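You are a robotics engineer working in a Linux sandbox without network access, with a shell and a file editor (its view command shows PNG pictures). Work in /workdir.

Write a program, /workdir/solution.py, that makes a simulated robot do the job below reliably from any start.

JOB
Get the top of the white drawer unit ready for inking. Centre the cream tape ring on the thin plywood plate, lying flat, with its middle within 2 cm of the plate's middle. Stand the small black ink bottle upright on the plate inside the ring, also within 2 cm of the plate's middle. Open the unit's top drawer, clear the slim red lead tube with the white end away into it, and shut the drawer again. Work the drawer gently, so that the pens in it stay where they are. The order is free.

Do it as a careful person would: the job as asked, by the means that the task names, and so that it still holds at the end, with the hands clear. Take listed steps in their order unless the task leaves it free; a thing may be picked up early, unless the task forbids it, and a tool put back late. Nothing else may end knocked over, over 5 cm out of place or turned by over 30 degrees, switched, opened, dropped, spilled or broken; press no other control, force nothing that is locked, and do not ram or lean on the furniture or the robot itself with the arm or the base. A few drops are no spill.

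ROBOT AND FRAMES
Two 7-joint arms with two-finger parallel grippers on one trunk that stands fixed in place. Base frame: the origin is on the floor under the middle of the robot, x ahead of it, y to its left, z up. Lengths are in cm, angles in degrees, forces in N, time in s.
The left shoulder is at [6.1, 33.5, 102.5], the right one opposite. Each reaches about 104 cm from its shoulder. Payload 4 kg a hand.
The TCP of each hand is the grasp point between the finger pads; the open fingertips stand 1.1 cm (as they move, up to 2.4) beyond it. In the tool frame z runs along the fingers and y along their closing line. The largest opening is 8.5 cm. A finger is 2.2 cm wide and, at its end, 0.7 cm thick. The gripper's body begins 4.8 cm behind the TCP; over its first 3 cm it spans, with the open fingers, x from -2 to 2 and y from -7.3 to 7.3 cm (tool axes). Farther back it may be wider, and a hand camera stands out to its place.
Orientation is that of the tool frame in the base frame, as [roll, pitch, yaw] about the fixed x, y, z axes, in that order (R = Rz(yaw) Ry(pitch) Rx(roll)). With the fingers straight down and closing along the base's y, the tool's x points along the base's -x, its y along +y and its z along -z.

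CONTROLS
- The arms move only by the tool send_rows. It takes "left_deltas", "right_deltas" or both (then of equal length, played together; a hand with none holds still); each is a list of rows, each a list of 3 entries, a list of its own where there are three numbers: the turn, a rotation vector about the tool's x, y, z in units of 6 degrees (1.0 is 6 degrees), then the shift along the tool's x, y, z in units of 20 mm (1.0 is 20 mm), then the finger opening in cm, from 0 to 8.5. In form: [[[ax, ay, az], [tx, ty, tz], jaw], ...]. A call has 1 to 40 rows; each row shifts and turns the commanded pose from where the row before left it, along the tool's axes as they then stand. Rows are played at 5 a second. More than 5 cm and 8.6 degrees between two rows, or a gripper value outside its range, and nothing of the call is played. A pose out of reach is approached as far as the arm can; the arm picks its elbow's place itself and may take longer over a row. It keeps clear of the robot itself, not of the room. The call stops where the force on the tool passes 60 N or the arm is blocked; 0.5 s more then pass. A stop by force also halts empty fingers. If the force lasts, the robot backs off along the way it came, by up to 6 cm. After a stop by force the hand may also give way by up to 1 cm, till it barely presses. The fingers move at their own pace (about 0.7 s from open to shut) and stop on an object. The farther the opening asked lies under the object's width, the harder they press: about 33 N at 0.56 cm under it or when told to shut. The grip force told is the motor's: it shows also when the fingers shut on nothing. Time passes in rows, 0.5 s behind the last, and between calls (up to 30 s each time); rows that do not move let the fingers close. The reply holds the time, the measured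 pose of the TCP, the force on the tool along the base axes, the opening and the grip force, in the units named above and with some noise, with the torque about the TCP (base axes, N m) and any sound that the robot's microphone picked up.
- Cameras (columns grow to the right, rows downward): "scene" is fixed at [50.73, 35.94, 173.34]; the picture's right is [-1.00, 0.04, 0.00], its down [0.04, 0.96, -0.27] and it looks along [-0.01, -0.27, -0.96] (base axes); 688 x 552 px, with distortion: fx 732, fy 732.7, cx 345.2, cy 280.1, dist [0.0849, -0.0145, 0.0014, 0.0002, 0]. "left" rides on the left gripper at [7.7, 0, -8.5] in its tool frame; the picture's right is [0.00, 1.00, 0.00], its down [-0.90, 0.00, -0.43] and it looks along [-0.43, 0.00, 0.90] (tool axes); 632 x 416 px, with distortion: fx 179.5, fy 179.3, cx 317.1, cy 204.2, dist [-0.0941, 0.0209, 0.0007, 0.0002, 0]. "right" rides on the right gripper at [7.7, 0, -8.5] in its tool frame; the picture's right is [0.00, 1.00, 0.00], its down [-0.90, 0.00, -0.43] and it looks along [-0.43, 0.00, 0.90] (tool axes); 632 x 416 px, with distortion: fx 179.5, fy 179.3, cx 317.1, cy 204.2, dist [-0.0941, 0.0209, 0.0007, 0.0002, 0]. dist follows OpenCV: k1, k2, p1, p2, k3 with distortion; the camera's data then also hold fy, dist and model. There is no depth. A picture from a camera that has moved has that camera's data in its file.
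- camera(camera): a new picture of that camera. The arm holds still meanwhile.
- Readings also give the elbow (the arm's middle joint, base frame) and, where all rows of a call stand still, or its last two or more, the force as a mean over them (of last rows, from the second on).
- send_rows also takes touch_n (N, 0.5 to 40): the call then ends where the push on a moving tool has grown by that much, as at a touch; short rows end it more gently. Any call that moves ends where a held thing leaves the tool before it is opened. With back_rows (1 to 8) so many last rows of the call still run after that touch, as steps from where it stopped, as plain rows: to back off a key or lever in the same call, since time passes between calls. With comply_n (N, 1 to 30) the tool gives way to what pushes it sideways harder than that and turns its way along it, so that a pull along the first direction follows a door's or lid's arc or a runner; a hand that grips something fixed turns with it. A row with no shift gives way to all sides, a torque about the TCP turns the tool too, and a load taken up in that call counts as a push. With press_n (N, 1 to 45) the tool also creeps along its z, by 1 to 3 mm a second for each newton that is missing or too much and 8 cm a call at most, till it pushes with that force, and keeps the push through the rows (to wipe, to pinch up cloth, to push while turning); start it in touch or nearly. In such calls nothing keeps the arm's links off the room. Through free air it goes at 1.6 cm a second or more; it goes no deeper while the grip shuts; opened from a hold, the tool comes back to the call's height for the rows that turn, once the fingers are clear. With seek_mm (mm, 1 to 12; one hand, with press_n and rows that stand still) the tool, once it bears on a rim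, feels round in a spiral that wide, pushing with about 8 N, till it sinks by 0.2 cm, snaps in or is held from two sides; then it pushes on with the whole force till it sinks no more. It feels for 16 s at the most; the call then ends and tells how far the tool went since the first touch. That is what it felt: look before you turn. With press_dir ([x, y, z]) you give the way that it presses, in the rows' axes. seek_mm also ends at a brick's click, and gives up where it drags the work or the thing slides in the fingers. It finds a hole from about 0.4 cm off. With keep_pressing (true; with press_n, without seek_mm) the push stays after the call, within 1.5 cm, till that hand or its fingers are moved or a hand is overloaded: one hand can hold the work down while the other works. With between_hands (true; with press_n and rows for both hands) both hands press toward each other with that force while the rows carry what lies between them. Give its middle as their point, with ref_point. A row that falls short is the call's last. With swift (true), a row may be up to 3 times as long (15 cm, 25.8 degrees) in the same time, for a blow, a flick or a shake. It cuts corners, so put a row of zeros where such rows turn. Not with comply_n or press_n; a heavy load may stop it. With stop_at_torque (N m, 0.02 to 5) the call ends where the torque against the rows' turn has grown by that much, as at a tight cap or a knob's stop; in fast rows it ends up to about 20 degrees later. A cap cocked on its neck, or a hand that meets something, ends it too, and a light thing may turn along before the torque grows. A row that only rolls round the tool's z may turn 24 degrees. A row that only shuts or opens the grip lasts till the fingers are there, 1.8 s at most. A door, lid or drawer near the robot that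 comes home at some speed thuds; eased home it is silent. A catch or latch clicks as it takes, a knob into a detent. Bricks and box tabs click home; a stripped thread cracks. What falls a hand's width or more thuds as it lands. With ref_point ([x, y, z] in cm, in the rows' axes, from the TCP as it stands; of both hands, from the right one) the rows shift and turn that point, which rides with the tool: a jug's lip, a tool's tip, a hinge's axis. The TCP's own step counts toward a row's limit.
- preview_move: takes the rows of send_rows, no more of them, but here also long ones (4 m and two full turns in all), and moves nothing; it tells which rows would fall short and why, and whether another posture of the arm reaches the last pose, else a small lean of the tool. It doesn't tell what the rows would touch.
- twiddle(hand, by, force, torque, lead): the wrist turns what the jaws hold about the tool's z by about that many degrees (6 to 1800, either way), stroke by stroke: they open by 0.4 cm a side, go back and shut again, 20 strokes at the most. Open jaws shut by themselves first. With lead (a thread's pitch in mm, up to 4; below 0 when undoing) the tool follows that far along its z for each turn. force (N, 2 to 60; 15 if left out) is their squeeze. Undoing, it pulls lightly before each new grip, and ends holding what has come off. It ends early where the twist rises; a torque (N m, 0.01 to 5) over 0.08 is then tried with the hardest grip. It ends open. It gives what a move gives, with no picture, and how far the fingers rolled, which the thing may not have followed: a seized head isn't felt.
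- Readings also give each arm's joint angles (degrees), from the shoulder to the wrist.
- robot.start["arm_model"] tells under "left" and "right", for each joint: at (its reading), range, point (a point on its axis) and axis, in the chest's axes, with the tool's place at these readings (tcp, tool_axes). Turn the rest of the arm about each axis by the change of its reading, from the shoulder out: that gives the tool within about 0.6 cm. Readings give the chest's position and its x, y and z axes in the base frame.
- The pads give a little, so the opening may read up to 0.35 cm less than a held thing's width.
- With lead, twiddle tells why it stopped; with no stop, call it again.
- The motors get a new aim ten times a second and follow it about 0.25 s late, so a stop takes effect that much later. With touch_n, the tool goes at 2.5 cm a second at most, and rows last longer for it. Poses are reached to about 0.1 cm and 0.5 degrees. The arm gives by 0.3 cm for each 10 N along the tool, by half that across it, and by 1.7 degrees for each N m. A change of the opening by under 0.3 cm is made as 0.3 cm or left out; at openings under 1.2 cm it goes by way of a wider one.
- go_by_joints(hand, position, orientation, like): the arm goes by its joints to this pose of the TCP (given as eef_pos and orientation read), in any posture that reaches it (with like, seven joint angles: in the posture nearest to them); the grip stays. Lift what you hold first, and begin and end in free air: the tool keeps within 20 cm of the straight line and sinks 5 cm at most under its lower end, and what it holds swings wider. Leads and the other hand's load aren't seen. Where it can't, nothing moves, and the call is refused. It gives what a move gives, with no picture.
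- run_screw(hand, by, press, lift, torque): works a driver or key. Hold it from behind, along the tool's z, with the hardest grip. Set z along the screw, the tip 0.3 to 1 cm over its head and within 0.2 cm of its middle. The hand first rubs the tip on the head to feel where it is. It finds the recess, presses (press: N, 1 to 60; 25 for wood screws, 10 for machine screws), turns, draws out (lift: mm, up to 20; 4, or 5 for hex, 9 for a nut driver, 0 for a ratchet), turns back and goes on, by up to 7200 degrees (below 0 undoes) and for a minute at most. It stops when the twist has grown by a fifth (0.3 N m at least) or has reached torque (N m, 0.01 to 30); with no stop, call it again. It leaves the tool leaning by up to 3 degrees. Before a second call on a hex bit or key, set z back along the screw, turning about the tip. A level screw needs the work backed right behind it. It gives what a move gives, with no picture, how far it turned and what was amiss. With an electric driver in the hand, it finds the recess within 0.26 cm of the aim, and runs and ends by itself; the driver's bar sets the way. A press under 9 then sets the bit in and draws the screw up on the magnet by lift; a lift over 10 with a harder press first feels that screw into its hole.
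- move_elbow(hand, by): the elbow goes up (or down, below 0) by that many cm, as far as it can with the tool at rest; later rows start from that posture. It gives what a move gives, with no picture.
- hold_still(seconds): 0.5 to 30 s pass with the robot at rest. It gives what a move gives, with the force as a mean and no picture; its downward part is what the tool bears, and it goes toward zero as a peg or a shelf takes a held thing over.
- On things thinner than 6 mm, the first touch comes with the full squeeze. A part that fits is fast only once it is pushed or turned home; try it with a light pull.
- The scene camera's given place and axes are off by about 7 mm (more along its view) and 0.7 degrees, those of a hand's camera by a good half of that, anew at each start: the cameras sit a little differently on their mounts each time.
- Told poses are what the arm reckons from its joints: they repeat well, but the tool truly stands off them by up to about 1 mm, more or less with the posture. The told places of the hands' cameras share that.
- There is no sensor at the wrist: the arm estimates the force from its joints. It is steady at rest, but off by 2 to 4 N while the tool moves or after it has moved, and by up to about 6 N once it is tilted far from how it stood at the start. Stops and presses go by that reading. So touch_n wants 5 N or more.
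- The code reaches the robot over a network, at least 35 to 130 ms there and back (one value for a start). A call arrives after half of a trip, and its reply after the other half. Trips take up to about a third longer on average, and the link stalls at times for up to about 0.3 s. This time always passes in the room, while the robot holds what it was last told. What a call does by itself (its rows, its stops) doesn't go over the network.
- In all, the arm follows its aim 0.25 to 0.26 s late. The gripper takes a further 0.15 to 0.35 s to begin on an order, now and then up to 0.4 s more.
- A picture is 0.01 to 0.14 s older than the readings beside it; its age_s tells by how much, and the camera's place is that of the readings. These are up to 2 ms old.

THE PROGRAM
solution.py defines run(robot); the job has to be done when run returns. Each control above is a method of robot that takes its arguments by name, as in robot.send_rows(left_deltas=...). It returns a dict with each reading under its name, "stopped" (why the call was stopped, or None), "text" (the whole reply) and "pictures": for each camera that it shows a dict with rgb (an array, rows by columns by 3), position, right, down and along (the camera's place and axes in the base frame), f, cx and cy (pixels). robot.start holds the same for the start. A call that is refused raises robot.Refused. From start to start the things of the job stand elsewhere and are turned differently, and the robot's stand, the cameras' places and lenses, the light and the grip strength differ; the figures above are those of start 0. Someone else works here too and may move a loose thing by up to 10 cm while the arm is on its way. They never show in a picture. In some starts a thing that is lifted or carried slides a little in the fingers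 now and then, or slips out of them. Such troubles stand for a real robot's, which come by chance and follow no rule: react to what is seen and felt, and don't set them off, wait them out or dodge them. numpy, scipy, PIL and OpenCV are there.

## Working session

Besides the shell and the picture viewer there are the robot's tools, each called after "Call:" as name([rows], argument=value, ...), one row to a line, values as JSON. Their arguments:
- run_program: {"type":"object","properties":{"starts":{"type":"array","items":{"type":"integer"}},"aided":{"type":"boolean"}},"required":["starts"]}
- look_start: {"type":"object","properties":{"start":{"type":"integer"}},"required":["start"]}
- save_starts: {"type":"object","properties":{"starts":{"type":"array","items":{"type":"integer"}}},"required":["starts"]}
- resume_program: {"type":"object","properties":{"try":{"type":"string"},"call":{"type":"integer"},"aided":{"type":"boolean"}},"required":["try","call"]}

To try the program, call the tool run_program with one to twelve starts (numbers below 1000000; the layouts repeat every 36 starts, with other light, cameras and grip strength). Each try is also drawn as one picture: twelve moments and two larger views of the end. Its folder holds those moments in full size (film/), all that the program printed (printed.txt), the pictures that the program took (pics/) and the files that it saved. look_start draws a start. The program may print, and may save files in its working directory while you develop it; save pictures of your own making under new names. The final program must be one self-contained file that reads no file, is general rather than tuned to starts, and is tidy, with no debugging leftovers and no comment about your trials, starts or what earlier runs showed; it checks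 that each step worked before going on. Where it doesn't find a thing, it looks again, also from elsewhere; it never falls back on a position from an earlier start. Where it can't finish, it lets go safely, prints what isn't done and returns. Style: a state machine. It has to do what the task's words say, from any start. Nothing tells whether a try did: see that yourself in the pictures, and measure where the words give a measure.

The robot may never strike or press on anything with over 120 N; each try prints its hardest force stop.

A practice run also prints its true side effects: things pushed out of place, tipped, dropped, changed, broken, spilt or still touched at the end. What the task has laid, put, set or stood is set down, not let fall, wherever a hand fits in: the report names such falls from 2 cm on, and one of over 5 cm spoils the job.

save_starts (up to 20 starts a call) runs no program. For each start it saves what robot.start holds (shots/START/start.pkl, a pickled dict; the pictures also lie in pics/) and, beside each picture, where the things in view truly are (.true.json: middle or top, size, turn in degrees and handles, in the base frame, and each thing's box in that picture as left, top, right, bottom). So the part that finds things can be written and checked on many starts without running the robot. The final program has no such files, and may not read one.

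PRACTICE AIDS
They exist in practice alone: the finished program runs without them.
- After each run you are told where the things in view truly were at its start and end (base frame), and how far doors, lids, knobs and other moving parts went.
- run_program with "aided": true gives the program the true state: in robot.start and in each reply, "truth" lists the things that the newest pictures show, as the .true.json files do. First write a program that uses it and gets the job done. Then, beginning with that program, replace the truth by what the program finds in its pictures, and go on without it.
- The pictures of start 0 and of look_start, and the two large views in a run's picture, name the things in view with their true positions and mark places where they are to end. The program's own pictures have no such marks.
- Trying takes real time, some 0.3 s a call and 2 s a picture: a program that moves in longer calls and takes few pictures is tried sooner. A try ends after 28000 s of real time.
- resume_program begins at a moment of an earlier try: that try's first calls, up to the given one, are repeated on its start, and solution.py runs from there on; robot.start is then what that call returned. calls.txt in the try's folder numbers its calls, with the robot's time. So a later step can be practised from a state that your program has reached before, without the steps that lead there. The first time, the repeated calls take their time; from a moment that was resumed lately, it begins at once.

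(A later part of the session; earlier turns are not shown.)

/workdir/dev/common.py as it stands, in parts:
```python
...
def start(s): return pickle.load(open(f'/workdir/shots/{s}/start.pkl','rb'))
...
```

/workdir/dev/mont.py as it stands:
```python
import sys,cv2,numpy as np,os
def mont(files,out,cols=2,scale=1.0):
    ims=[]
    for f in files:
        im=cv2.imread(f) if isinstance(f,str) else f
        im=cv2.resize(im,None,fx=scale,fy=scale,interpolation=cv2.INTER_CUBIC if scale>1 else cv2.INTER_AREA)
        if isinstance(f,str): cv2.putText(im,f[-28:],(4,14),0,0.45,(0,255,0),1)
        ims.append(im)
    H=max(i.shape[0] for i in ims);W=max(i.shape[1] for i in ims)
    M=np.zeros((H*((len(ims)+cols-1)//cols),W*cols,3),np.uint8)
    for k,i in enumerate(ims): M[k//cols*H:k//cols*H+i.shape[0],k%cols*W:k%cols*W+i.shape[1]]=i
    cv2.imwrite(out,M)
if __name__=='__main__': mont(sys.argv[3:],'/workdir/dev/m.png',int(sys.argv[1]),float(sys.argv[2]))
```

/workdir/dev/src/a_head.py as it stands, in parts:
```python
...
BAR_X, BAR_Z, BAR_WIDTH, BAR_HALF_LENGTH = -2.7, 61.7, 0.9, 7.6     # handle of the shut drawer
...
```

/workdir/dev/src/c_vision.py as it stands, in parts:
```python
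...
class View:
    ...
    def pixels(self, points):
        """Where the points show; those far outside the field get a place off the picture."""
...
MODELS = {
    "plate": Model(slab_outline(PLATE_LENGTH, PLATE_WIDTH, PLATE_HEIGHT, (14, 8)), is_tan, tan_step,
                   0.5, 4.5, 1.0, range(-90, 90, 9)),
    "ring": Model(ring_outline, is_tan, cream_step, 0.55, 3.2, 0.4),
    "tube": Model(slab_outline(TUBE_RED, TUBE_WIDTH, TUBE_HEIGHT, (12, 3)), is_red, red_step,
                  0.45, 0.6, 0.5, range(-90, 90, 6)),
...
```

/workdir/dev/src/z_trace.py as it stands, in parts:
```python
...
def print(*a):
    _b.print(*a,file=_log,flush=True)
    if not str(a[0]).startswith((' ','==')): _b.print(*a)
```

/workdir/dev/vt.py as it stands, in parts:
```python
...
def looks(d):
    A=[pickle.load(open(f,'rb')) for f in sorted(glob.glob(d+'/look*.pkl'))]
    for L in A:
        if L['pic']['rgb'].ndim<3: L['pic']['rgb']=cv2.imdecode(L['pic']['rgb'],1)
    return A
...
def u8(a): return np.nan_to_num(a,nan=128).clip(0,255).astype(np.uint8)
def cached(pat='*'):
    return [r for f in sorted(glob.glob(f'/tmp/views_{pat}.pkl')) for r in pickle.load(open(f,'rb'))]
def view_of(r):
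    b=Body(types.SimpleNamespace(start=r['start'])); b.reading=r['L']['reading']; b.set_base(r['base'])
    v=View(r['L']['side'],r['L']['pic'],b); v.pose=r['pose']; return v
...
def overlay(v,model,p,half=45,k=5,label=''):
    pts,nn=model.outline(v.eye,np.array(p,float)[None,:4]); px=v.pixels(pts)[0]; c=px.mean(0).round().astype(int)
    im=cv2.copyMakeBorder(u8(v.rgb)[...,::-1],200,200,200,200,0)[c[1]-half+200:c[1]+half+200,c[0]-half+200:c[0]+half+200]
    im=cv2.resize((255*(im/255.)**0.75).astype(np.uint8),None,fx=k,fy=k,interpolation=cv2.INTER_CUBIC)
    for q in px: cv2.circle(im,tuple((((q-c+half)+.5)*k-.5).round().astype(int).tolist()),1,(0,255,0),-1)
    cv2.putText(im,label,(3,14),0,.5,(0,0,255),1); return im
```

```bash
cd /workdir; grep -v " hop " runs/010_start37/log.txt | cut -c1-200 | sed -n '18,70p'; grep -n -A6 -B12 "no arm" runs/010_start37/log.txt | grep -v " hop " | cut -c1-220
```

```text
  look 4 l [-38, -8, 69] tr 22.04 H (21.83)  pl*(27.2,4.9) e0.16 ri*(27.2,2.4) e0.39 bo*(12.4,-12.0) e0.11 tu*(8.0,1.1,72) e0.30 |  cpu0.1
== STOW_TUBE
  plan left [0, 33] cost 0.9 q [59, 41, 18, 119, 17, 46, -146] cpu 0.0
    t47 l 2  [-27.44, -0.01, 79.48] F [1.1, 0.4, -1.5] gap 8.51 0.0  
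  look 5 l [-26, 0, 91] tr 22.04 H (21.83)  pl*(27.2,4.9) e0.07 ri*(27.2,2.4) e0.20 bo*(12.4,-12.0) e0.18 tu(8.0,1.1,72) e0.17 | pl 0.10/0.0 ri 0.10/0.0 bo 0.10/0.0 tu 0.72/0.4 cpu0.4
  spots [(0.0, [-10.2, -6.5]), (0.12, [-10.2, -5.0]), (0.15, [-11.7, -6.5]), (0.15, [-8.7, -6.5]), (0.27, [-11.7, -5.0])]
  plan left [0, 0, 0, 0, [-11.7, -6.5], 0, False] cost 2.2 q [-12, 33, 44, 122, -38, 39, -79] cpu 1.2
  look 6 l [10, 8, 90] tr 22.04 - (21.83)  pl(27.1,5.0) e0.16 ri(27.1,2.3) e0.12 bo*(12.4,-12.0) e0.19 tu(8.0,1.0,72) e0.06 | pl 0.87/1.0 ri 0.66/1.0 bo 0.32/0.3 tu 1.09/1.0 cpu0.8
    t55 l 2  [8.02, 1.1, 81.53] F [1.1, 1.8, 0.1] gap 4.52 0.1  
    t56 l 3  [7.94, 1.07, 77.14] F [0.2, 2.3, 1.5] gap 4.52 0.0  
  look 7 l [10, 8, 86] tr 22.04 - (21.83)  pl(27.1,5.0) e0.16 ri(27.1,2.3) e0.10 bo*(12.4,-12.0) e0.19 tu(8.0,1.0,72) e0.09 | pl 0.75/0.7 ri 0.64/1.0 bo 0.13/1.0 tu 1.10/1.0 cpu0.4
    t58 l 1  [8.04, 0.98, 76.4] F [0.7, 2.1, 0.2] gap 4.52 0.1  
    t60 l 8 {'touch_n': 9} [7.97, 1.0, 72.66] F [0.6, 1.4, -0.1] gap 4.52 0.1  
    t62 l 2  [7.99, 1.02, 72.65] F [0.7, 1.2, 0.3] gap 1.6 35.8  
    t62 l 2  [7.91, 1.05, 74.39] F [0.5, 1.9, -0.1] gap 1.6 36.5  
    t66 l 15  [7.06, -6.54, 74.33] F [0.7, 0.3, -0.1] gap 1.6 35.7  
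    t70 l 19  [-11.74, -6.45, 74.26] F [0.7, 2.1, -0.3] gap 1.6 36.3  
    t72 l 6  [-11.8, -6.61, 64.31] F [1.7, 1.7, -0.8] gap 1.6 36.6  
    t73 l 14 {'touch_n': 6} [-11.78, -6.49, 63.45] F [0.9, 1.5, 0.5] gap 0.65 0.1 stopped in row 4 (left hand): the held thing left the tool; the commanded p 
STOW_TUBE: the tube does not come down
== RECOVER
    t75 l 2  [-11.78, -6.5, 63.45] F [0.8, 1.5, 0.6] gap 3.53 0.1  
    t81 l 18 {'touch_n': 15} [-11.79, -6.45, 74.95] F [1.4, 2.1, 0.2] gap 3.53 0.2  
  look 8 l [-4, -7, 84] tr 22.04 - (21.83) stowed pl*(27.1,5.0) e0.16 ri*(27.1,2.3) e0.10 bo*(12.4,-12.0) e0.19 | pl 0.10/0.0 ri 0.12/0.3 bo 0.10/0.0 tu 0.00/0.0 cpu0.3
== SURVEY
  plan left [0, 33] cost 1.0 q [58, 41, 18, 119, 17, 46, -146] cpu 0.0
    t88 l 2  [-27.4, 0.05, 79.48] F [0.8, -0.1, 0.3] gap 8.51 0.0  
  look 9 l [-26, 0, 91] tr 22.04 H (21.83) stowed pl*(27.1,5.0) e0.17 ri*(27.1,2.3) e0.11 bo*(12.4,-12.0) e0.18 | pl 0.10/0.0 ri 0.10/0.0 bo 0.10/0.0 tu 0.02/0.4 cpu0.6
  plan left [0, 55] cost 0.8 q [59, 46, 34, 130, 34, 44, -149] cpu 0.0
  look 10 l [-13, 0, 96] tr 22.04 - (21.83) stowed pl(27.1,5.0) e0.16 ri(27.1,2.3) e0.08 bo(12.4,-12.0) e0.19 | pl 0.89/1.0 ri 0.86/1.0 bo 0.67/0.9 tu 0.10/0.4 cpu0.8
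== SHUT_DRAWER
  plan left [62, 90, 0] cost 1.1 q [57, 80, 0, 85, 30, 75, -81] cpu 0.1
  look 11 l [-39, -8, 69] tr 22.04 H (21.83) stowed pl*(27.1,5.0) e0.16 ri*(27.1,2.3) e0.08 bo*(12.4,-12.0) e0.19 |  cpu0.1
    t98 l 2  [-31.1, -0.01, 65.07] F [1.2, -1.5, -0.7] gap 2.81 0.0  
    t98 l 1  [-29.78, -0.03, 64.39] F [0.7, -3.0, -0.7] gap 2.81 0.2  
    t99 l 1  [-29.29, 0.02, 64.14] F [1.0, -3.0, 0.1] gap 2.81 0.1  
    t101 l 8 {'touch_n': 9} [-25.74, 0.07, 62.25] F [0.6, -2.1, -0.2] gap 2.81 0.0  
    t103 l 2  [-25.7, 0.06, 62.41] F [0.8, -1.1, 2.0] gap 0.88 42.1  
    t113 l 39 {'touch_n': 16} [-5.08, 0.08, 62.42] F [-2.1, -5.3, 4.0] gap 0.88 42.6  
    t116 l 17 {'touch_n': 8} [-3.84, 0.05, 62.42] F [2.3, -3.1, 3.1] gap 0.88 42.4 stopped in row 12 (left hand): the force on the tool changed by as much as  ['heard: thud']
    t117 l 8 {'touch_n': 8} [-3.84, 0.05, 62.42] F [2.3, -3.9, 4.5] gap 0.88 43.2 stopped in row 3 (left hand): the force on the tool changed by as much as w 
    t119 l 2  [-3.83, 0.06, 62.42] F [1.7, -2.3, 0.1] gap 2.84 0.1  
    t120 l 5  [-8.26, -0.08, 64.41] F [0.1, -1.3, -0.3] gap 2.84 0.0  
  look 12 l [-16, -8, 68] tr 0.0 H (0.00) stowed pl*(27.1,5.0) e0.16 ri*(27.1,2.3) e0.08 bo*(12.4,-12.0) e0.19 |  cpu0.1
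== CENTRE_RING
  plan left [0, 0, False] cost 1.7 q [-40, 45, 34, 94, -30, 51, 26] cpu 0.1
    t131 l 2  [27.17, 2.27, 81.31] F [0.8, 1.3, 0.3] gap 8.51 0.0  
  look 13 l [34, -2, 90] tr 0.0 - (0.00) stowed pl(27.3,5.1) e0.10 ri(27.4,2.3) e0.14 bo(12.1,-12.1) e0.19 | pl 0.81/1.0 ri 0.87/1.0 bo 0.78/0.7 tu 0.05/0.8 cpu0.7
    t133 l 3  [27.29, 2.38, 76.73] F [1.5, 1.9, 1.5] gap 8.51 0.0  
  look 14 l [34, -2, 85] tr 0.0 - (0.00) stowed pl(27.3,5.0) e0.14 ri(27.3,2.3) e0.12 bo(12.1,-12.1) e0.19 | pl 0.86/0.9 ri 0.94/1.0 bo 0.53/0.4 tu 0.04/0.2 cpu0.5
    t135 l 1  [27.42, 2.16, 76.46] F [0.9, 1.1, 1.0] gap 8.51 0.1  
    t137 l 9 {'touch_n': 9} [27.3, 2.38, 72.22] F [1.4, 2.0, 1.2] gap 8.51 0.0  
    t138 l 2  [27.36, 2.39, 72.33] F [0.8, 2.0, 3.2] gap 6.97 11.0  
127-    t198 l 7 {'touch_n': 8} [-3.71, -0.07, 62.33] F [-0.4, 0.6, -0.6] gap 0.88 43.1 stopped in row 5 (left hand): the force on the tool changed by as much as w 
128-    t199 l 2  [-3.69, -0.09, 62.23] F [-0.2, -1.3, 0.0] gap 2.84 0.0  
129-    t201 l 6  [-8.22, 0.04, 64.66] F [0.2, -2.7, -1.0] gap 2.84 0.1  
130-  look 24 l [-16, -8, 69] tr 0.0 H (0.00) stowed pl*(27.3,5.0) e0.14 ri*(27.4,5.0) e0.07 bo*(32.5,7.0,-157) e5.52!! |  cpu0.1
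131-== STAND_BOTTLE
132-  plan left [60, 55] cost 2.9 q [4, 81, 91, 117, 99, -52, 0] cpu 0.4
137-    t214 l 2  [26.98, 4.7, 80.91] F [1.2, -0.1, -1.1] gap 8.51 0.1  
138-  look 25 l [17, 0, 84] tr 0.0 - (0.00) stowed pl(27.3,4.8) e0.31 ri(27.4,4.8) e0.17 bo(31.8,6.8,-162) e4.76!! | pl 0.95/1.0 ri 0.70/1.0 boL 0.71/1.0 tu 0.08/1.0 cpu0.9
139:STAND_BOTTLE: no arm has a clear way to do it
140-== RECOVER
141-  look 26 l [17, 0, 84] tr 0.0 - (0.00) stowed pl(27.3,4.8) e0.31 ri(27.3,4.8) e0.18 bo(32.7,7.3,18) e5.73!! | pl 0.97/1.0 ri 0.72/1.0 boL 0.61/1.0 tu 0.06/1.0 cpu0.8
142-== SURVEY
143-  plan left [15, 55] cost 1.8 q [65, 85, 87, 106, 148, -66, 102] cpu 0.0
145-  look 27 l [-12, -10, 96] tr 0.0 - (0.00) stowed pl(27.3,4.8) e0.31 ri(27.3,4.8) e0.18 bo(34.2,8.0,28) e7.42!! | pl 0.93/1.0 ri 0.83/1.0 boL 0.73/1.0 tu 0.03/0.5 cpu0.8
```

```bash
cd /workdir; grep -B8 -A8 "did not arrive" runs/010_start48/log.txt | cut -c1-200; grep -h -E "gap (6|7)\.[0-9]+ [1-9]" runs/010_*/log.txt | awk '{print $(NF-1),$NF}' | head -0; for d in runs/010_*; do echo $d $(sed -n '/== CENTRE_RING/,/== STAND/p' $d/log.txt | grep -E "plan" | head -1 | cut -d' ' -f4-7) $(sed -n '/== CENTRE_RING/,/== STAND/p' $d/log.txt | grep -oE "gap (6|7)\.[0-9]+ [0-9.]+" | cut -d' ' -f2,3 | tr '\n' ';'); done
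```

```text
== STOW_TUBE
  plan right [30, 33] cost 2.3 q [-29, 47, -34, 117, -29, 18, 108] cpu 0.0
    t48 hop right [28, -50, 1, 3, 18, -2, 37] err 2.3
    t50 r 2  [-24.43, -11.21, 79.35] F [-2.2, 0.8, 0.5] gap 8.52 0.1  
  look 5 r [-23, -10, 91] tr 22.0 H (21.97)  pl*(27.2,5.0) e0.07 ri*(27.2,2.3) e0.16 bo(12.2,-12.1) e0.11 tu*(8.7,12.3,-58) e0.18 | pl 0.10/0.0 ri 0.23/0.7 bo 0.50/0.3 tu 0.10/0.0 cpu0.6
  spots [(0.0, [-10.2, -6.5]), (0.15, [-11.7, -6.5]), (0.15, [-8.7, -6.5]), (0.19, [-10.2, -5.0]), (0.34, [-11.7, -5.0])]
  plan left [0, 0, 0, 0, [-10.2, -6.5], 180, False] cost 3.8 q [-130, -70, -97, 88, -69, 84, 49] cpu 2.6
    t57 hop right [-15, -47, 35, 8, 26, 38, 0] err 1.6
STOW_TUBE: the left arm did not arrive: None
== RECOVER
  look 6 r [-57, -13, 104] tr 22.0 - (21.97)  pl*(27.2,5.0) e0.07 ri*(27.2,2.3) e0.16 bo*(12.2,-12.1) e0.11 tu*(8.7,12.3,-58) e0.18 | pl 0.10/0.0 ri 0.10/0.0 bo 0.10/0.0 tu 0.10/0.0 cpu0.3
== SURVEY
  plan right [0, 18] cost 2.3 q [8, 28, -26, 122, 25, 16, -8] cpu 0.0
    t67 hop right [55, 28, -24, -2, 25, -39, -113] err 1.1
  look 7 r [-17, 0, 95] tr 22.0 - (21.97)  pl*(27.2,5.0) e0.13 ri*(27.2,2.3) e0.23 bo*(12.2,-12.1) e0.15 tu*(8.7,12.3,-58) e0.24 | pl 0.10/0.0 ri 0.10/0.0 bo 0.10/0.0 tu 0.39/0.2 cpu0.5
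  plan right [15, 55] cost 1.5 q [-26, 57, -46, 115, 52, -15, 13] cpu 0.0
    t70 hop right [-34, 29, -21, -7, 27, -31, 19] err 1.0
runs/010_start37 left [0, 0, False] 6.97 11.0;6.97 11.0;6.97 11.1;6.97 11.2;
runs/010_start41 right [0, 42, False] 6.75 8.2;
runs/010_start42 left [0, 0, False] 7.15 18.0;7.15 18.2;7.15 18.4;7.15 18.5;
runs/010_start43 right [0, 42, False] 7.19 14.8;7.19 16.1;7.19 15.3;7.19 16.0;
runs/010_start45 right [0, 42, False] 7.12 15.3;7.12 15.5;7.12 15.4;7.12 16.2;
runs/010_start47 left [0, 12, False] 7.16 17.9;7.16 17.5;7.16 17.1;7.16 18.2;
runs/010_start48 left [15, 12, False] 7.12 14.0;7.12 14.1;7.12 13.6;7.12 14.1;
runs/010_start53 left [15, 34, False] 7.16 17.8;7.16 17.5;7.16 17.5;7.16 18.2;
runs/010_start55 right [0, 34, False] 7.17 15.0;7.17 15.1;7.17 14.7;7.21 15.7;
runs/010_start56 left [0, 12, False] 7.13 14.8;7.13 15.4;7.13 15.5;7.13 15.4;
runs/010_start60 left [0, 12, False] 7.1 23.4;7.1 22.4;7.1 22.3;7.1 23.1;7.1 22.6;
runs/010_start66 right [0, 34, False] 6.84 9.4;6.84 8.0;6.84 8.3;6.8 7.1;
```

```bash
cd /workdir; grep -H "heard" runs/01*/log.txt runs/00[789]*/log.txt | cut -c1-60,130-260; ls runs/010_start48; grep -n "go_by" runs/010_start48/calls.txt | sed -n 8,16p | cut -c1-400
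```

```text
runs/010_start37/log.txt:    t116 l 17 {'touch_n': 8} [-3.84ft hand): the force on the tool changed by as much as  ['heard: thud']
runs/010_start53/log.txt:    t143 l 17 {'touch_n': 8} [-3.3,ft hand): the force on the tool changed by as much as  ['heard: thud']
runs/010_start60/log.txt:    t153 l 15 {'touch_n': 8} [-3.37eft hand): the force on the tool changed by as much as  ['heard: thud']
runs/010_start66/log.txt:    t139 r 16 {'touch_n': 8} [-3.25ight hand): the force on the tool changed by as much as ['heard: thud']
runs/008_start1/log.txt:    t103 l 13 {'touch_n': 8} [-3.89,ft hand): the force on the tool changed by as much as  ['heard: thud']
runs/008_start16/log.txt:    t65 r 6  [-10.48, -6.51, 67.63]held thing left the tool; the commanded  ['heard: thud']
runs/008_start17/log.txt:    t112 r 13 {'touch_n': 8} [-3.54ight hand): the force on the tool changed by as much as ['heard: thud']
runs/008_start27/log.txt:    t117 r 11 {'touch_n': 8} [-3.67right hand): the force on the tool changed by as much as ['heard: thud']
calls.txt
film
film.png
log.txt
look_01.pkl
look_02.pkl
look_03.pkl
look_04.pkl
look_05.pkl
look_06.pkl
look_07.pkl
look_08.pkl
look_09.pkl
look_10.pkl
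look_11.pkl
look_12.pkl
look_13.pkl
look_14.pkl
look_15.pkl
look_16.pkl
look_17.pkl
look_18.pkl
look_19.pkl
look_20.pkl
look_21.pkl
look_22.pkl
look_23.pkl
look_24.pkl
look_25.pkl
look_26.pkl
look_27.pkl
look_28.pkl
look_29.pkl
look_30.pkl
look_31.pkl
look_32.pkl
look_33.pkl
look_34.pkl
look_35.pkl
look_36.pkl
look_37.pkl
look_38.pkl
look_39.pkl
look_40.pkl
look_41.pkl
look_42.pkl
look_43.pkl
look_44.pkl
look_45.pkl
look_46.pkl
look_47.pkl
pics
printed.txt
solution.py
start.pkl
10:10 23.5 s go_by_joints
21:21 48.2 s go_by_joints
24:24 57.4 s go_by_joints
25:25 59.6 s go_by_joints
27:27 66.6 s go_by_joints
29:29 69.5 s go_by_joints
31:31 72.5 s go_by_joints
32:32 74.6 s go_by_joints
33:33 75.9 s go_by_joints
```

```bash
cd /workdir; for s in 42 43 47 53 56 60 66; do echo "#### $s"; grep -E "^==|^[A-Z]|look" runs/010_start$s/log.txt | awk '/^==/{printf "%s ", $2} /^[A-Z]/{printf "<%s> ", substr($0,1,50)} /look/{ if($0 ~ /!!/) printf "[%s!!] ", $2; } END{print ""}'; done; grep -h "!!" runs/010_start{42,43,47,53,56,60,66}/log.txt | cut -c1-200 | head -50
```

```text
#### 42
FIND_UNIT SURVEY OPEN_DRAWER STOW_TUBE [8!!] [9!!] SHUT_DRAWER [10!!] [11!!] CENTRE_RING [12!!] [13!!] [15!!] STAND_BOTTLE [19!!] SURVEY [20!!] SHUT_DRAWER [21!!] [22!!] [23!!] SURVEY [24!!] SHUT_DRAWER [25!!] [26!!] [27!!] SURVEY [28!!] SHUT_DRAWER [29!!] [30!!] [31!!] SURVEY [32!!] FINISH <The job is done.> 
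#### 43
FIND_UNIT SURVEY OPEN_DRAWER STOW_TUBE SHUT_DRAWER CENTRE_RING STAND_BOTTLE [16!!] <STAND_BOTTLE: the right hand was stopped: stopped > RECOVER [17!!] SURVEY SHUT_DRAWER <SHUT_DRAWER: the handle is not in the fingers> RECOVER SURVEY STAND_BOTTLE SHUT_DRAWER SURVEY SHUT_DRAWER SURVEY SHUT_DRAWER <SHUT_DRAWER: the handle is not in the fingers> RECOVER SURVEY SHUT_DRAWER SURVEY FINISH <Not done: the drawer is not shut.> 
#### 47
FIND_UNIT SURVEY [2!!] OPEN_DRAWER [3!!] [4!!] [5!!] STOW_TUBE [6!!] [7!!] SHUT_DRAWER CENTRE_RING STAND_BOTTLE [19!!] SURVEY [20!!] SHUT_DRAWER [21!!] [22!!] [23!!] SURVEY [24!!] SHUT_DRAWER [25!!] [26!!] [27!!] SURVEY [28!!] SHUT_DRAWER [29!!] [30!!] [31!!] SURVEY [32!!] SHUT_DRAWER [33!!] [34!!] [35!!] SURVEY [36!!] [37!!] [38!!] [39!!] FINISH <The job is done.> 
#### 53
FIND_UNIT SURVEY OPEN_DRAWER STOW_TUBE SHUT_DRAWER CENTRE_RING SURVEY SHUT_DRAWER STAND_BOTTLE [19!!] SURVEY SHUT_DRAWER SURVEY SHUT_DRAWER SURVEY SHUT_DRAWER SURVEY FINISH <The job is done.> 
#### 56
FIND_UNIT SURVEY OPEN_DRAWER STOW_TUBE SHUT_DRAWER CENTRE_RING STAND_BOTTLE SURVEY SHUT_DRAWER SURVEY SHUT_DRAWER SURVEY SHUT_DRAWER SURVEY FINISH <The job is done.> 
#### 60
FIND_UNIT SURVEY OPEN_DRAWER STOW_TUBE <STOW_TUBE: the left hand was stopped: stopped in r> RECOVER SURVEY STOW_TUBE SHUT_DRAWER CENTRE_RING STAND_BOTTLE SURVEY SHUT_DRAWER SURVEY SHUT_DRAWER SURVEY SHUT_DRAWER SURVEY SHUT_DRAWER SURVEY SHUT_DRAWER SURVEY FINISH <Not done: the drawer is not shut.> 
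#### 66
FIND_UNIT SURVEY OPEN_DRAWER STOW_TUBE SHUT_DRAWER CENTRE_RING STAND_BOTTLE [20!!] SURVEY [21!!] SHUT_DRAWER [22!!] [23!!] [24!!] SURVEY [25!!] SHUT_DRAWER [26!!] [27!!] [28!!] SURVEY [29!!] SHUT_DRAWER [30!!] [31!!] [32!!] SURVEY [33!!] SHUT_DRAWER [34!!] [35!!] [36!!] SURVEY [37!!] SHUT_DRAWER [38!!] [39!!] [40!!] SURVEY [41!!] FINISH <Not done: the drawer is not shut.> 
  look 8 l [15, 2, 86] tr 21.53 - (21.93)  pl(27.2,4.9) e0.29 ri*(27.1,2.3) e0.19 bo(12.2,-12.3) e0.53!! tu(7.5,1.6,7) e0.26 | pl 0.56/0.3 ri 0.23/0.5 bo 0.75/0.6 tu 1.09/1.0 cpu0.4
  look 9 l [-3, -7, 84] tr 21.53 - (21.93) stowed pl*(27.2,4.9) e0.29 ri*(27.1,2.3) e0.19 bo*(12.2,-12.3) e0.53!! | pl 0.10/0.0 ri 0.10/0.0 bo 0.10/0.0 tu 0.00/0.0 cpu0.3
  look 10 l [-35, -12, 69] tr 21.53 H (21.93) stowed pl*(27.2,4.9) e0.29 ri*(27.1,2.3) e0.19 bo*(12.2,-12.3) e0.53!! |  cpu0.1
  look 11 l [-13, -12, 69] tr 0.0 H (0.00) stowed pl*(27.2,4.9) e0.29 ri*(27.1,2.3) e0.19 bo*(12.2,-12.3) e0.53!! |  cpu0.1
  look 12 l [33, -3, 90] tr 0.0 - (0.00) stowed pl(27.2,5.0) e0.19 ri(27.3,2.2) e0.21 bo(12.2,-12.3) e0.52!! | pl 0.88/1.0 ri 0.96/1.0 bo 1.02/0.8 tu 0.06/1.0 cpu0.7
  look 13 l [33, -3, 85] tr 0.0 - (0.00) stowed pl(27.3,5.1) e0.12 ri(27.3,2.3) e0.10 bo(12.2,-12.3) e0.52!! | pl 0.87/0.8 ri 1.00/1.0 bo 0.79/0.6 tu 0.00/0.0 cpu0.6
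  look 15 l [34, 0, 90] tr 0.0 - (0.00) stowed pl(27.3,5.1) e0.12 bo(12.2,-12.3) e0.52!! ri(27.3,5.1) e0.15 | pl 0.99/1.0 ri 0.80/1.0 bo 1.00/0.7 tu 0.06/0.7 cpu0.7
  look 19 l [34, 0, 93] tr 0.0 - (0.00) stowed pl(27.3,5.1) e0.12 ri(27.3,5.1) e0.15 bo(28.6,4.7) e1.39!! | pl 0.98/1.0 ri 0.94/1.0 bo 0.42/1.0 tu 0.02/0.4 cpu0.5
  look 20 l [-11, -10, 96] tr 2.95 H (0.00) stowed pl(27.3,5.1) e0.12 ri(27.3,5.1) e0.15 bo(28.6,4.7) e1.39!! | pl 0.92/1.0 ri 0.83/1.0 bo 0.81/1.0 tu 0.05/0.5 cpu0.8
  look 21 l [-20, -8, 69] tr 0.0 H (0.00) stowed pl*(27.3,5.1) e0.12 ri*(27.3,5.1) e0.15 bo*(28.6,4.7) e1.39!! |  cpu0.1
  look 22 l [-17, -8, 69] tr 0.0 H (0.00) stowed pl*(27.3,5.1) e0.12 ri*(27.3,5.1) e0.15 bo*(28.6,4.7) e1.39!! |  cpu0.1
  look 23 l [-16, -8, 69] tr 0.0 H (-0.00) stowed pl*(27.3,5.1) e0.12 ri*(27.3,5.1) e0.15 bo*(28.6,4.7) e1.39!! |  cpu0.1
  look 24 l [-13, 0, 96] tr 3.3 H (-0.00) stowed pl(27.3,5.1) e0.12 ri(27.3,5.1) e0.15 bo(28.6,4.7) e1.39!! | pl 0.94/1.0 ri 0.86/1.0 bo 0.82/1.0 tu 0.04/0.5 cpu0.5
  look 25 l [-20, -8, 69] tr 0.0 H (-0.00) stowed pl*(27.3,5.1) e0.12 ri*(27.3,5.1) e0.15 bo*(28.6,4.7) e1.39!! |  cpu0.1
  look 26 l [-17, -8, 69] tr 0.0 H (-0.00) stowed pl*(27.3,5.1) e0.12 ri*(27.3,5.1) e0.15 bo*(28.6,4.7) e1.39!! |  cpu0.1
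  look 27 l [-16, -8, 69] tr 0.0 H (0.00) stowed pl*(27.3,5.1) e0.12 ri*(27.3,5.1) e0.15 bo*(28.6,4.7) e1.39!! |  cpu0.1
  look 28 l [-13, 0, 96] tr 3.3 H (0.00) stowed pl(27.3,5.1) e0.12 ri(27.3,5.1) e0.15 bo(28.6,4.7) e1.39!! | pl 0.96/1.0 ri 0.85/1.0 bo 0.83/1.0 tu 0.04/0.6 cpu0.5
  look 29 l [-20, -8, 69] tr 0.0 H (0.00) stowed pl*(27.3,5.1) e0.12 ri*(27.3,5.1) e0.15 bo*(28.6,4.7) e1.39!! |  cpu0.1
  look 30 l [-17, -8, 69] tr 0.0 H (0.00) stowed pl*(27.3,5.1) e0.12 ri*(27.3,5.1) e0.15 bo*(28.6,4.7) e1.39!! |  cpu0.1
  look 31 l [-16, -8, 69] tr 0.0 H (0.00) stowed pl*(27.3,5.1) e0.12 ri*(27.3,5.1) e0.15 bo*(28.6,4.7) e1.39!! |  cpu0.1
  look 32 l [-13, 0, 96] tr 0.0 - (0.00) stowed pl(27.3,5.1) e0.12 ri(27.3,5.1) e0.15 bo(28.6,4.7) e1.39!! | pl 0.95/1.0 ri 0.86/1.0 bo 0.83/1.0 tu 0.05/0.5 cpu0.5
  look 16 r [9, -11, 89] tr 0.0 - (0.00) stowed pl(27.3,5.0) e0.14 bo(12.7,-12.0) e0.59!! ri(27.4,5.1) e0.06 | pl 0.98/1.0 ri 1.05/1.0 bo 0.67/1.0 tu 0.12/0.4 cpu0.5
  look 17 r [7, -11, 95] tr 0.0 - (0.00) stowed pl(27.3,5.0) e0.14 ri(27.4,5.1) e0.06 bo(13.5,-11.9) e0.80!! | pl 1.00/1.0 ri 1.05/1.0 bo 0.42/1.0 tu 0.10/0.4 cpu0.8
  look 2 l [18, 3, 100] tr 3.25 - (0.60)  pl(27.0,5.1) e0.39 ri(26.9,2.4) e0.50 bo(11.9,-11.7) e0.51!! tu(8.4,-1.3,-72) e0.21 | pl 0.96/1.0 ri 1.04/1.0 bo 0.64/0.6 tu 1.08/1.0 cpu0.7
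  look 3 l [-16, -11, 70] tr 1.0 H (0.60)  pl*(27.0,5.1) e0.39 ri*(26.9,2.4) e0.50 bo*(11.9,-11.7) e0.51!! tu*(8.4,-1.3,-72) e0.21 |  cpu0.1
  look 4 l [-15, -7, 72] tr 1.0 H (0.60)  pl*(27.0,5.1) e0.39 ri*(26.9,2.4) e0.50 bo*(11.9,-11.7) e0.51!! tu*(8.4,-1.3,-72) e0.21 |  cpu0.1
  look 5 l [-36, -7, 71] tr 21.95 H (21.55)  pl*(27.0,5.1) e0.39 ri*(26.9,2.4) e0.50 bo*(11.9,-11.7) e0.51!! tu*(8.4,-1.3,-72) e0.21 |  cpu0.1
  look 6 l [-26, 0, 90] tr 21.95 H (21.55)  pl*(27.0,5.1) e0.39 ri*(26.9,2.4) e0.50!! bo*(11.9,-11.7) e0.49 tu(8.4,-1.3,-72) e0.21 | pl 0.10/0.0 ri 0.10/0.0 bo 0.10/0.0 tu 0.53/0.3 cpu0.4
  look 7 l [6, 6, 90] tr 21.95 - (21.55)  pl(27.3,5.0) e0.24 ri*(26.9,2.4) e0.53!! bo(12.3,-12.2) e0.12 tu(8.6,-1.5,-72) e0.06 | pl 0.92/1.0 ri 0.52/1.0 bo 0.83/0.6 tu 1.02/1.0 cpu0.7
  look 19 l [29, 3, 94] tr 0.0 - (0.00) stowed pl(27.1,5.0) e0.21 ri(27.3,5.1) e0.16 bo(27.1,5.2) e0.51!! | pl 1.01/1.0 ri 1.02/1.0 bo 0.52/1.0 tu 0.03/0.5 cpu0.7
  look 20 l [-13, 0, 95] tr 3.6 H (0.00) stowed pl(27.1,5.0) e0.21 ri(27.3,5.1) e0.16 bo(27.1,5.2) e0.51!! | pl 0.96/1.0 ri 0.89/1.0 bo 0.81/1.0 tu 0.09/0.5 cpu0.5
  look 21 l [-20, -7, 69] tr 0.0 H (0.00) stowed pl*(27.1,5.0) e0.21 ri*(27.3,5.1) e0.16 bo*(27.1,5.2) e0.51!! |  cpu0.1
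  look 22 l [-17, -7, 69] tr 0.0 H (0.00) stowed pl*(27.1,5.0) e0.21 ri*(27.3,5.1) e0.16 bo*(27.1,5.2) e0.51!! |  cpu0.1
  look 23 l [-16, -7, 68] tr 0.0 H (0.00) stowed pl*(27.1,5.0) e0.21 ri*(27.3,5.1) e0.16 bo*(27.1,5.2) e0.51!! |  cpu0.1
  look 24 l [-13, 0, 95] tr 3.55 H (0.00) stowed pl(27.1,5.0) e0.21 ri(27.3,5.1) e0.16 bo(27.1,5.2) e0.51!! | pl 0.96/1.0 ri 0.89/1.0 bo 0.81/1.0 tu 0.06/0.5 cpu0.5
  look 25 l [-20, -7, 69] tr 0.0 H (0.00) stowed pl*(27.1,5.0) e0.21 ri*(27.3,5.1) e0.16 bo*(27.1,5.2) e0.51!! |  cpu0.1
  look 26 l [-17, -7, 69] tr 0.0 H (0.00) stowed pl*(27.1,5.0) e0.21 ri*(27.3,5.1) e0.16 bo*(27.1,5.2) e0.51!! |  cpu0.1
  look 27 l [-16, -7, 68] tr 0.0 H (0.00) stowed pl*(27.1,5.0) e0.21 ri*(27.3,5.1) e0.16 bo*(27.1,5.2) e0.51!! |  cpu0.1
  look 28 l [-13, 0, 95] tr 3.6 H (0.00) stowed pl(27.1,5.0) e0.21 ri(27.3,5.1) e0.16 bo(27.1,5.2) e0.51!! | pl 0.96/1.0 ri 0.90/1.0 bo 0.83/1.0 tu 0.05/0.5 cpu0.6
  look 29 l [-20, -7, 69] tr 0.0 H (0.00) stowed pl*(27.1,5.0) e0.21 ri*(27.3,5.1) e0.16 bo*(27.1,5.2) e0.51!! |  cpu0.1
  look 30 l [-17, -7, 69] tr 0.0 H (0.00) stowed pl*(27.1,5.0) e0.21 ri*(27.3,5.1) e0.16 bo*(27.1,5.2) e0.51!! |  cpu0.1
  look 31 l [-16, -7, 69] tr 0.0 H (0.00) stowed pl*(27.1,5.0) e0.21 ri*(27.3,5.1) e0.16 bo*(27.1,5.2) e0.51!! |  cpu0.1
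  look 32 l [-13, 0, 95] tr 3.55 H (0.00) stowed pl(27.1,5.0) e0.21 ri(27.3,5.1) e0.16 bo(27.1,5.2) e0.51!! | pl 0.97/1.0 ri 0.86/1.0 bo 0.82/1.0 tu 0.06/0.5 cpu0.5
  look 33 l [-20, -7, 69] tr 0.0 H (0.00) stowed pl*(27.1,5.0) e0.21 ri*(27.3,5.1) e0.16 bo*(27.1,5.2) e0.51!! |  cpu0.1
  look 34 l [-17, -7, 69] tr 0.0 H (0.00) stowed pl*(27.1,5.0) e0.21 ri*(27.3,5.1) e0.16 bo*(27.1,5.2) e0.51!! |  cpu0.1
  look 35 l [-16, -7, 68] tr 0.0 H (0.00) stowed pl*(27.1,5.0) e0.21 ri*(27.3,5.1) e0.16 bo*(27.1,5.2) e0.51!! |  cpu0.1
  look 36 l [-13, 0, 95] tr 0.0 - (0.00) stowed pl(27.1,5.0) e0.21 ri(27.3,5.1) e0.16 bo(27.1,5.2) e0.51!! | pl 0.97/1.0 ri 0.86/1.0 bo 0.82/1.0 tu 0.07/0.5 cpu0.5
  look 37 l [18, 3, 100] tr 0.0 - (0.00) stowed pl(27.1,5.0) e0.21 ri(27.3,5.1) e0.16 bo(27.1,5.2) e0.51!! | pl 1.01/1.0 ri 0.98/1.0 bo 0.63/1.0 tu 0.01/0.5 cpu0.5
  look 38 l [4, -12, 94] tr 0.0 - (0.00) stowed pl(27.1,5.0) e0.21 ri*(27.3,5.1) e0.16 bo*(27.1,5.2) e0.51!! | pl 0.75/0.5 ri 0.36/0.9 bo 0.10/0.2 tu 0.01/0.5 cpu0.4
  look 39 l [4, 12, 94] tr 0.0 - (0.00) stowed pl(27.1,5.0) e0.21 ri*(27.3,5.1) e0.16 bo*(27.1,5.2) e0.51!! | pl 0.75/0.5 ri 0.40/1.0 bo 0.10/0.3 tu 0.00/0.0 cpu0.4
```

```bash
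cd /workdir/dev; cat > t.py <<'E'
from vt import *
RR={r['id']:r for r in cached('010*')}
ims=[]
for k in ('41/1','41/20','47/20','42/20','47/2','41/5'):
    v=view_of(RR[k]); im=u8(v.rgb)[...,::-1].copy()
    c=v.pixels(np.array([[BAR_X-RR[k]['T']['travel'],0,BAR_Z]]))[0].round().astype(int)
    im=cv2.copyMakeBorder(im,200,200,200,200,0)[c[1]+200-60:c[1]+200+60,c[0]+200-110:c[0]+200+110]
    im=cv2.resize(im,None,fx=3,fy=3,interpolation=cv2.INTER_CUBIC); cv2.putText(im,k,(3,14),0,.5,(0,0,255),1); ims.append(im)
mont(ims,'m.png',2)
E
python t.py
```

```text
(no output)
```

View /workdir/dev/m.png

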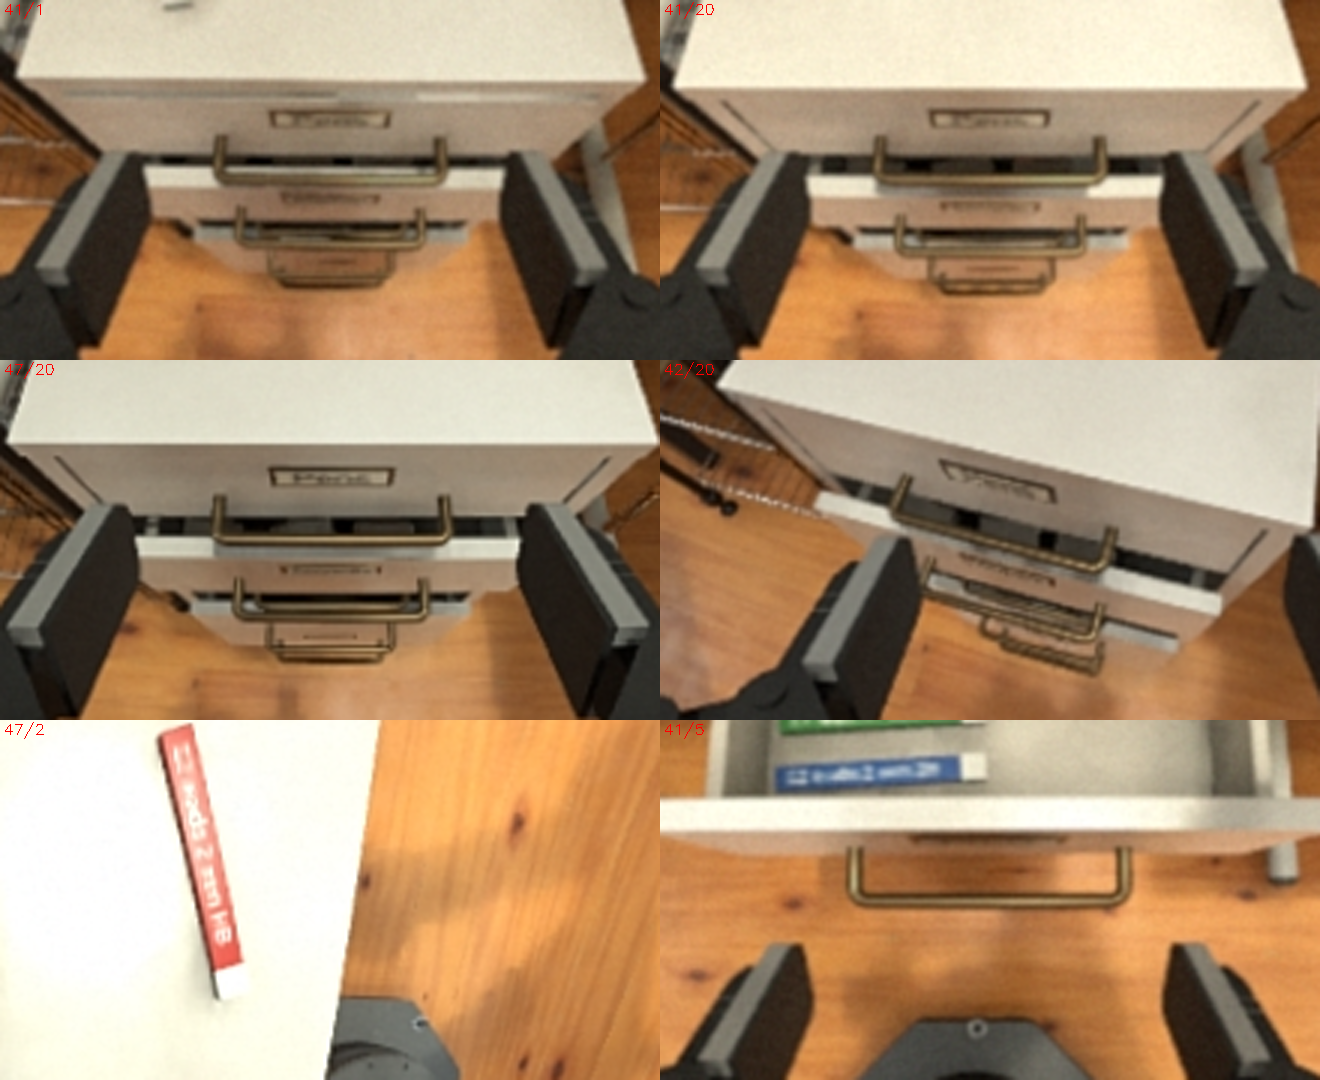

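```bash
cd /workdir/dev; cat > t.py <<'E'
from vt import *
RR={r['id']:r for r in cached('010*')}
ims=[]
for k in sys.argv[2:]:
    r=RR[k]; v=view_of(r); n=sys.argv[1]
    ims.append(overlay(v,MODELS[n],r['T'][n],half=55,k=3,label=k))
mont(ims,'m.png',4)
E
grep -E "look (19|20|21) " ../runs/010_start37/log.txt | cut -c1-200; python t.py bottle 37/19 37/20 37/25 37/27 42/19 42/20 47/19 47/38 66/20 66/21 53/19 43/16 43/17 41/18 47/37 56/19
```

```text
  look 19 moved? False ri 0.79/0.7
  look 20 l [34, 1, 93] tr 0.0 - (0.00) stowed pl(27.3,5.0) e0.14 ri(27.4,5.0) e0.07 | pl 0.98/1.0 ri 0.88/1.0 bo 0.25/1.0 tu 0.11/0.3 cpu0.6
  look 21 l [-12, -10, 96] tr 3.1 H (0.00) stowed pl(27.3,5.0) e0.14 ri(27.4,5.0) e0.07 bo(32.5,7.0,-157) e5.52!! | pl 0.92/1.0 ri 0.83/1.0 boL 0.72/1.0 tu 0.01/0.6 cpu0.8
```

View /workdir/dev/m.png

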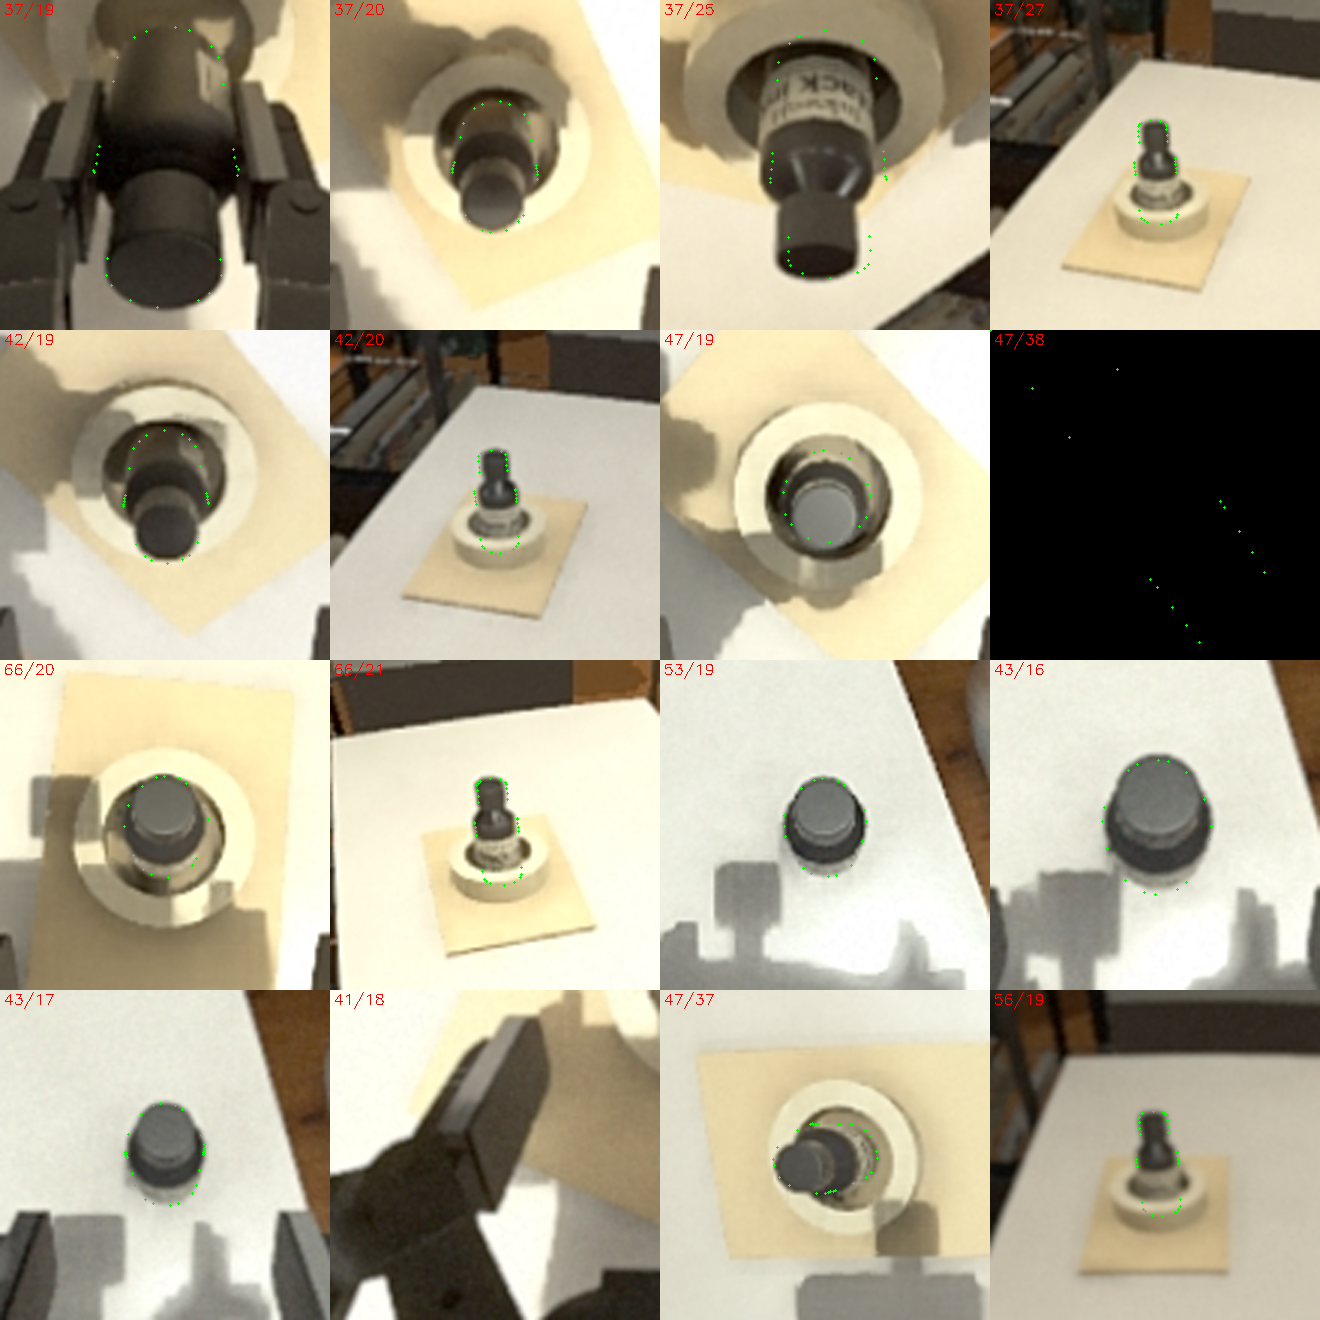

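```bash
cd /workdir/dev; python - <<'E'
from vt import *
L=looks('/workdir/runs/010_start48')
for k in (4,5): print(L[k]['reading']['left_joint angles'],L[k]['reading']['left_eef_pos'],L[k]['reading']['left_orientation'])
st=pickle.load(open('/workdir/runs/010_start48/start.pkl','rb')); print(st['arm_model']['left']['range'])
E
grep -h " hop " ../runs/010_*/log.txt | awk '{print $NF}' | sort -n | awk '{a[NR]=$1} END{print a[int(NR/2)],a[int(NR*.9)],a[int(NR*.99)],a[NR],NR}'; grep -h " hop " ../runs/010_*/log.txt | awk '$NF>5' ; grep -h " plan " ../runs/010_*/log.txt | grep -oE "(left|right).*q \[[^]]*\]" | sed -E 's/\[.*cost/cost/' | awk '{gsub(/[\[\],]/,""); if($6<0 || $5>90 || $5<-90) print}' | head -20
```

```text
[-12.8, 7.4, -42.3, 121.2, 6.1, 53.5, 146.9] [31.55, 20.41, 94.62] [-179.9, -0.1, -179.9]
[-27.1, -0.6, -57.5, 100.3, 13.5, 53.5, 118.3] [46.25, 15.26, 112.13] [-163.0, 24.4, -150.6]
[[-175.0, 175.0], [-126.0, 126.0], [-175.0, 175.0], [2.0, 145.0], [-175.0, 175.0], [-117.0, 117.0], [-175.0, 175.0]]
1.2 4.1 6.9 10.3 505
    t26 hop right [-26, 19, -43, -74, -39, 0, 163] err 5.2
    t68 hop right [-7, 18, -17, -79, -1, -9, 96] err 6.6
    t104 hop right [-12, 18, -18, -71, 0, -7, 91] err 5.4
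    t280 hop right [34, 7, 0, -33, 2, 10, 0] err 6.0
    t31 hop right [-36, -22, 10, -2, 0, 51, 3] err 7.8
    t31 hop right [-75, -44, 18, -3, 7, 101, 0] err 7.8
    t172 hop left [13, 2, 4, -17, -5, 8, -8] err 5.4
    t97 hop right [-23, 12, 2, 11, 15, -36, -16] err 5.2
    t277 hop right [-5, 5, 1, 3, -21, -16, 8] err 5.9
    t20 hop right [-29, 19, -18, 13, 9, -29, -4] err 5.5
    t123 hop right [7, -2, 2, -7, 6, 6, -4] err 5.7
    t10 hop left [-18, 23, 5, -15, -26, 10, -20] err 5.3
    t12 hop left [-2, 5, 4, -2, -6, 2, -2] err 5.6
    t301 hop left [-40, 4, 58, -2, -98, 29, 212] err 5.6
    t198 hop left [-18, 11, 65, 2, -97, 12, -69] err 5.3
    t219 hop left [7, 7, 16, -21, -17, 14, 4] err 5.7
    t113 hop right [-78, -27, 49, -12, -44, -6, 2] err 5.9
    t342 hop left [52, -62, 33, -21, -44, 1, 27] err 5.8
    t345 hop left [36, -7, 13, 10, -29, 12, -16] err 7.4
    t347 hop left [19, 1, -5, 7, -22, -5, -4] err 7.1
    t348 hop left [10, 9, 1, 7, -11, -14, -9] err 6.6
    t349 hop left [8, 9, 10, 1, -1, -6, -5] err 10.3
    t133 hop right [17, -3, -5, -17, -13, -29, 22] err 8.9
    t185 hop right [-45, 5, -12, 43, 29, 17, -1] err 6.1
    t187 hop right [-22, 7, -11, 19, 13, 2, 4] err 6.9
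left cost 3.8 q -130 -70 -97 88 -69 84 49
```

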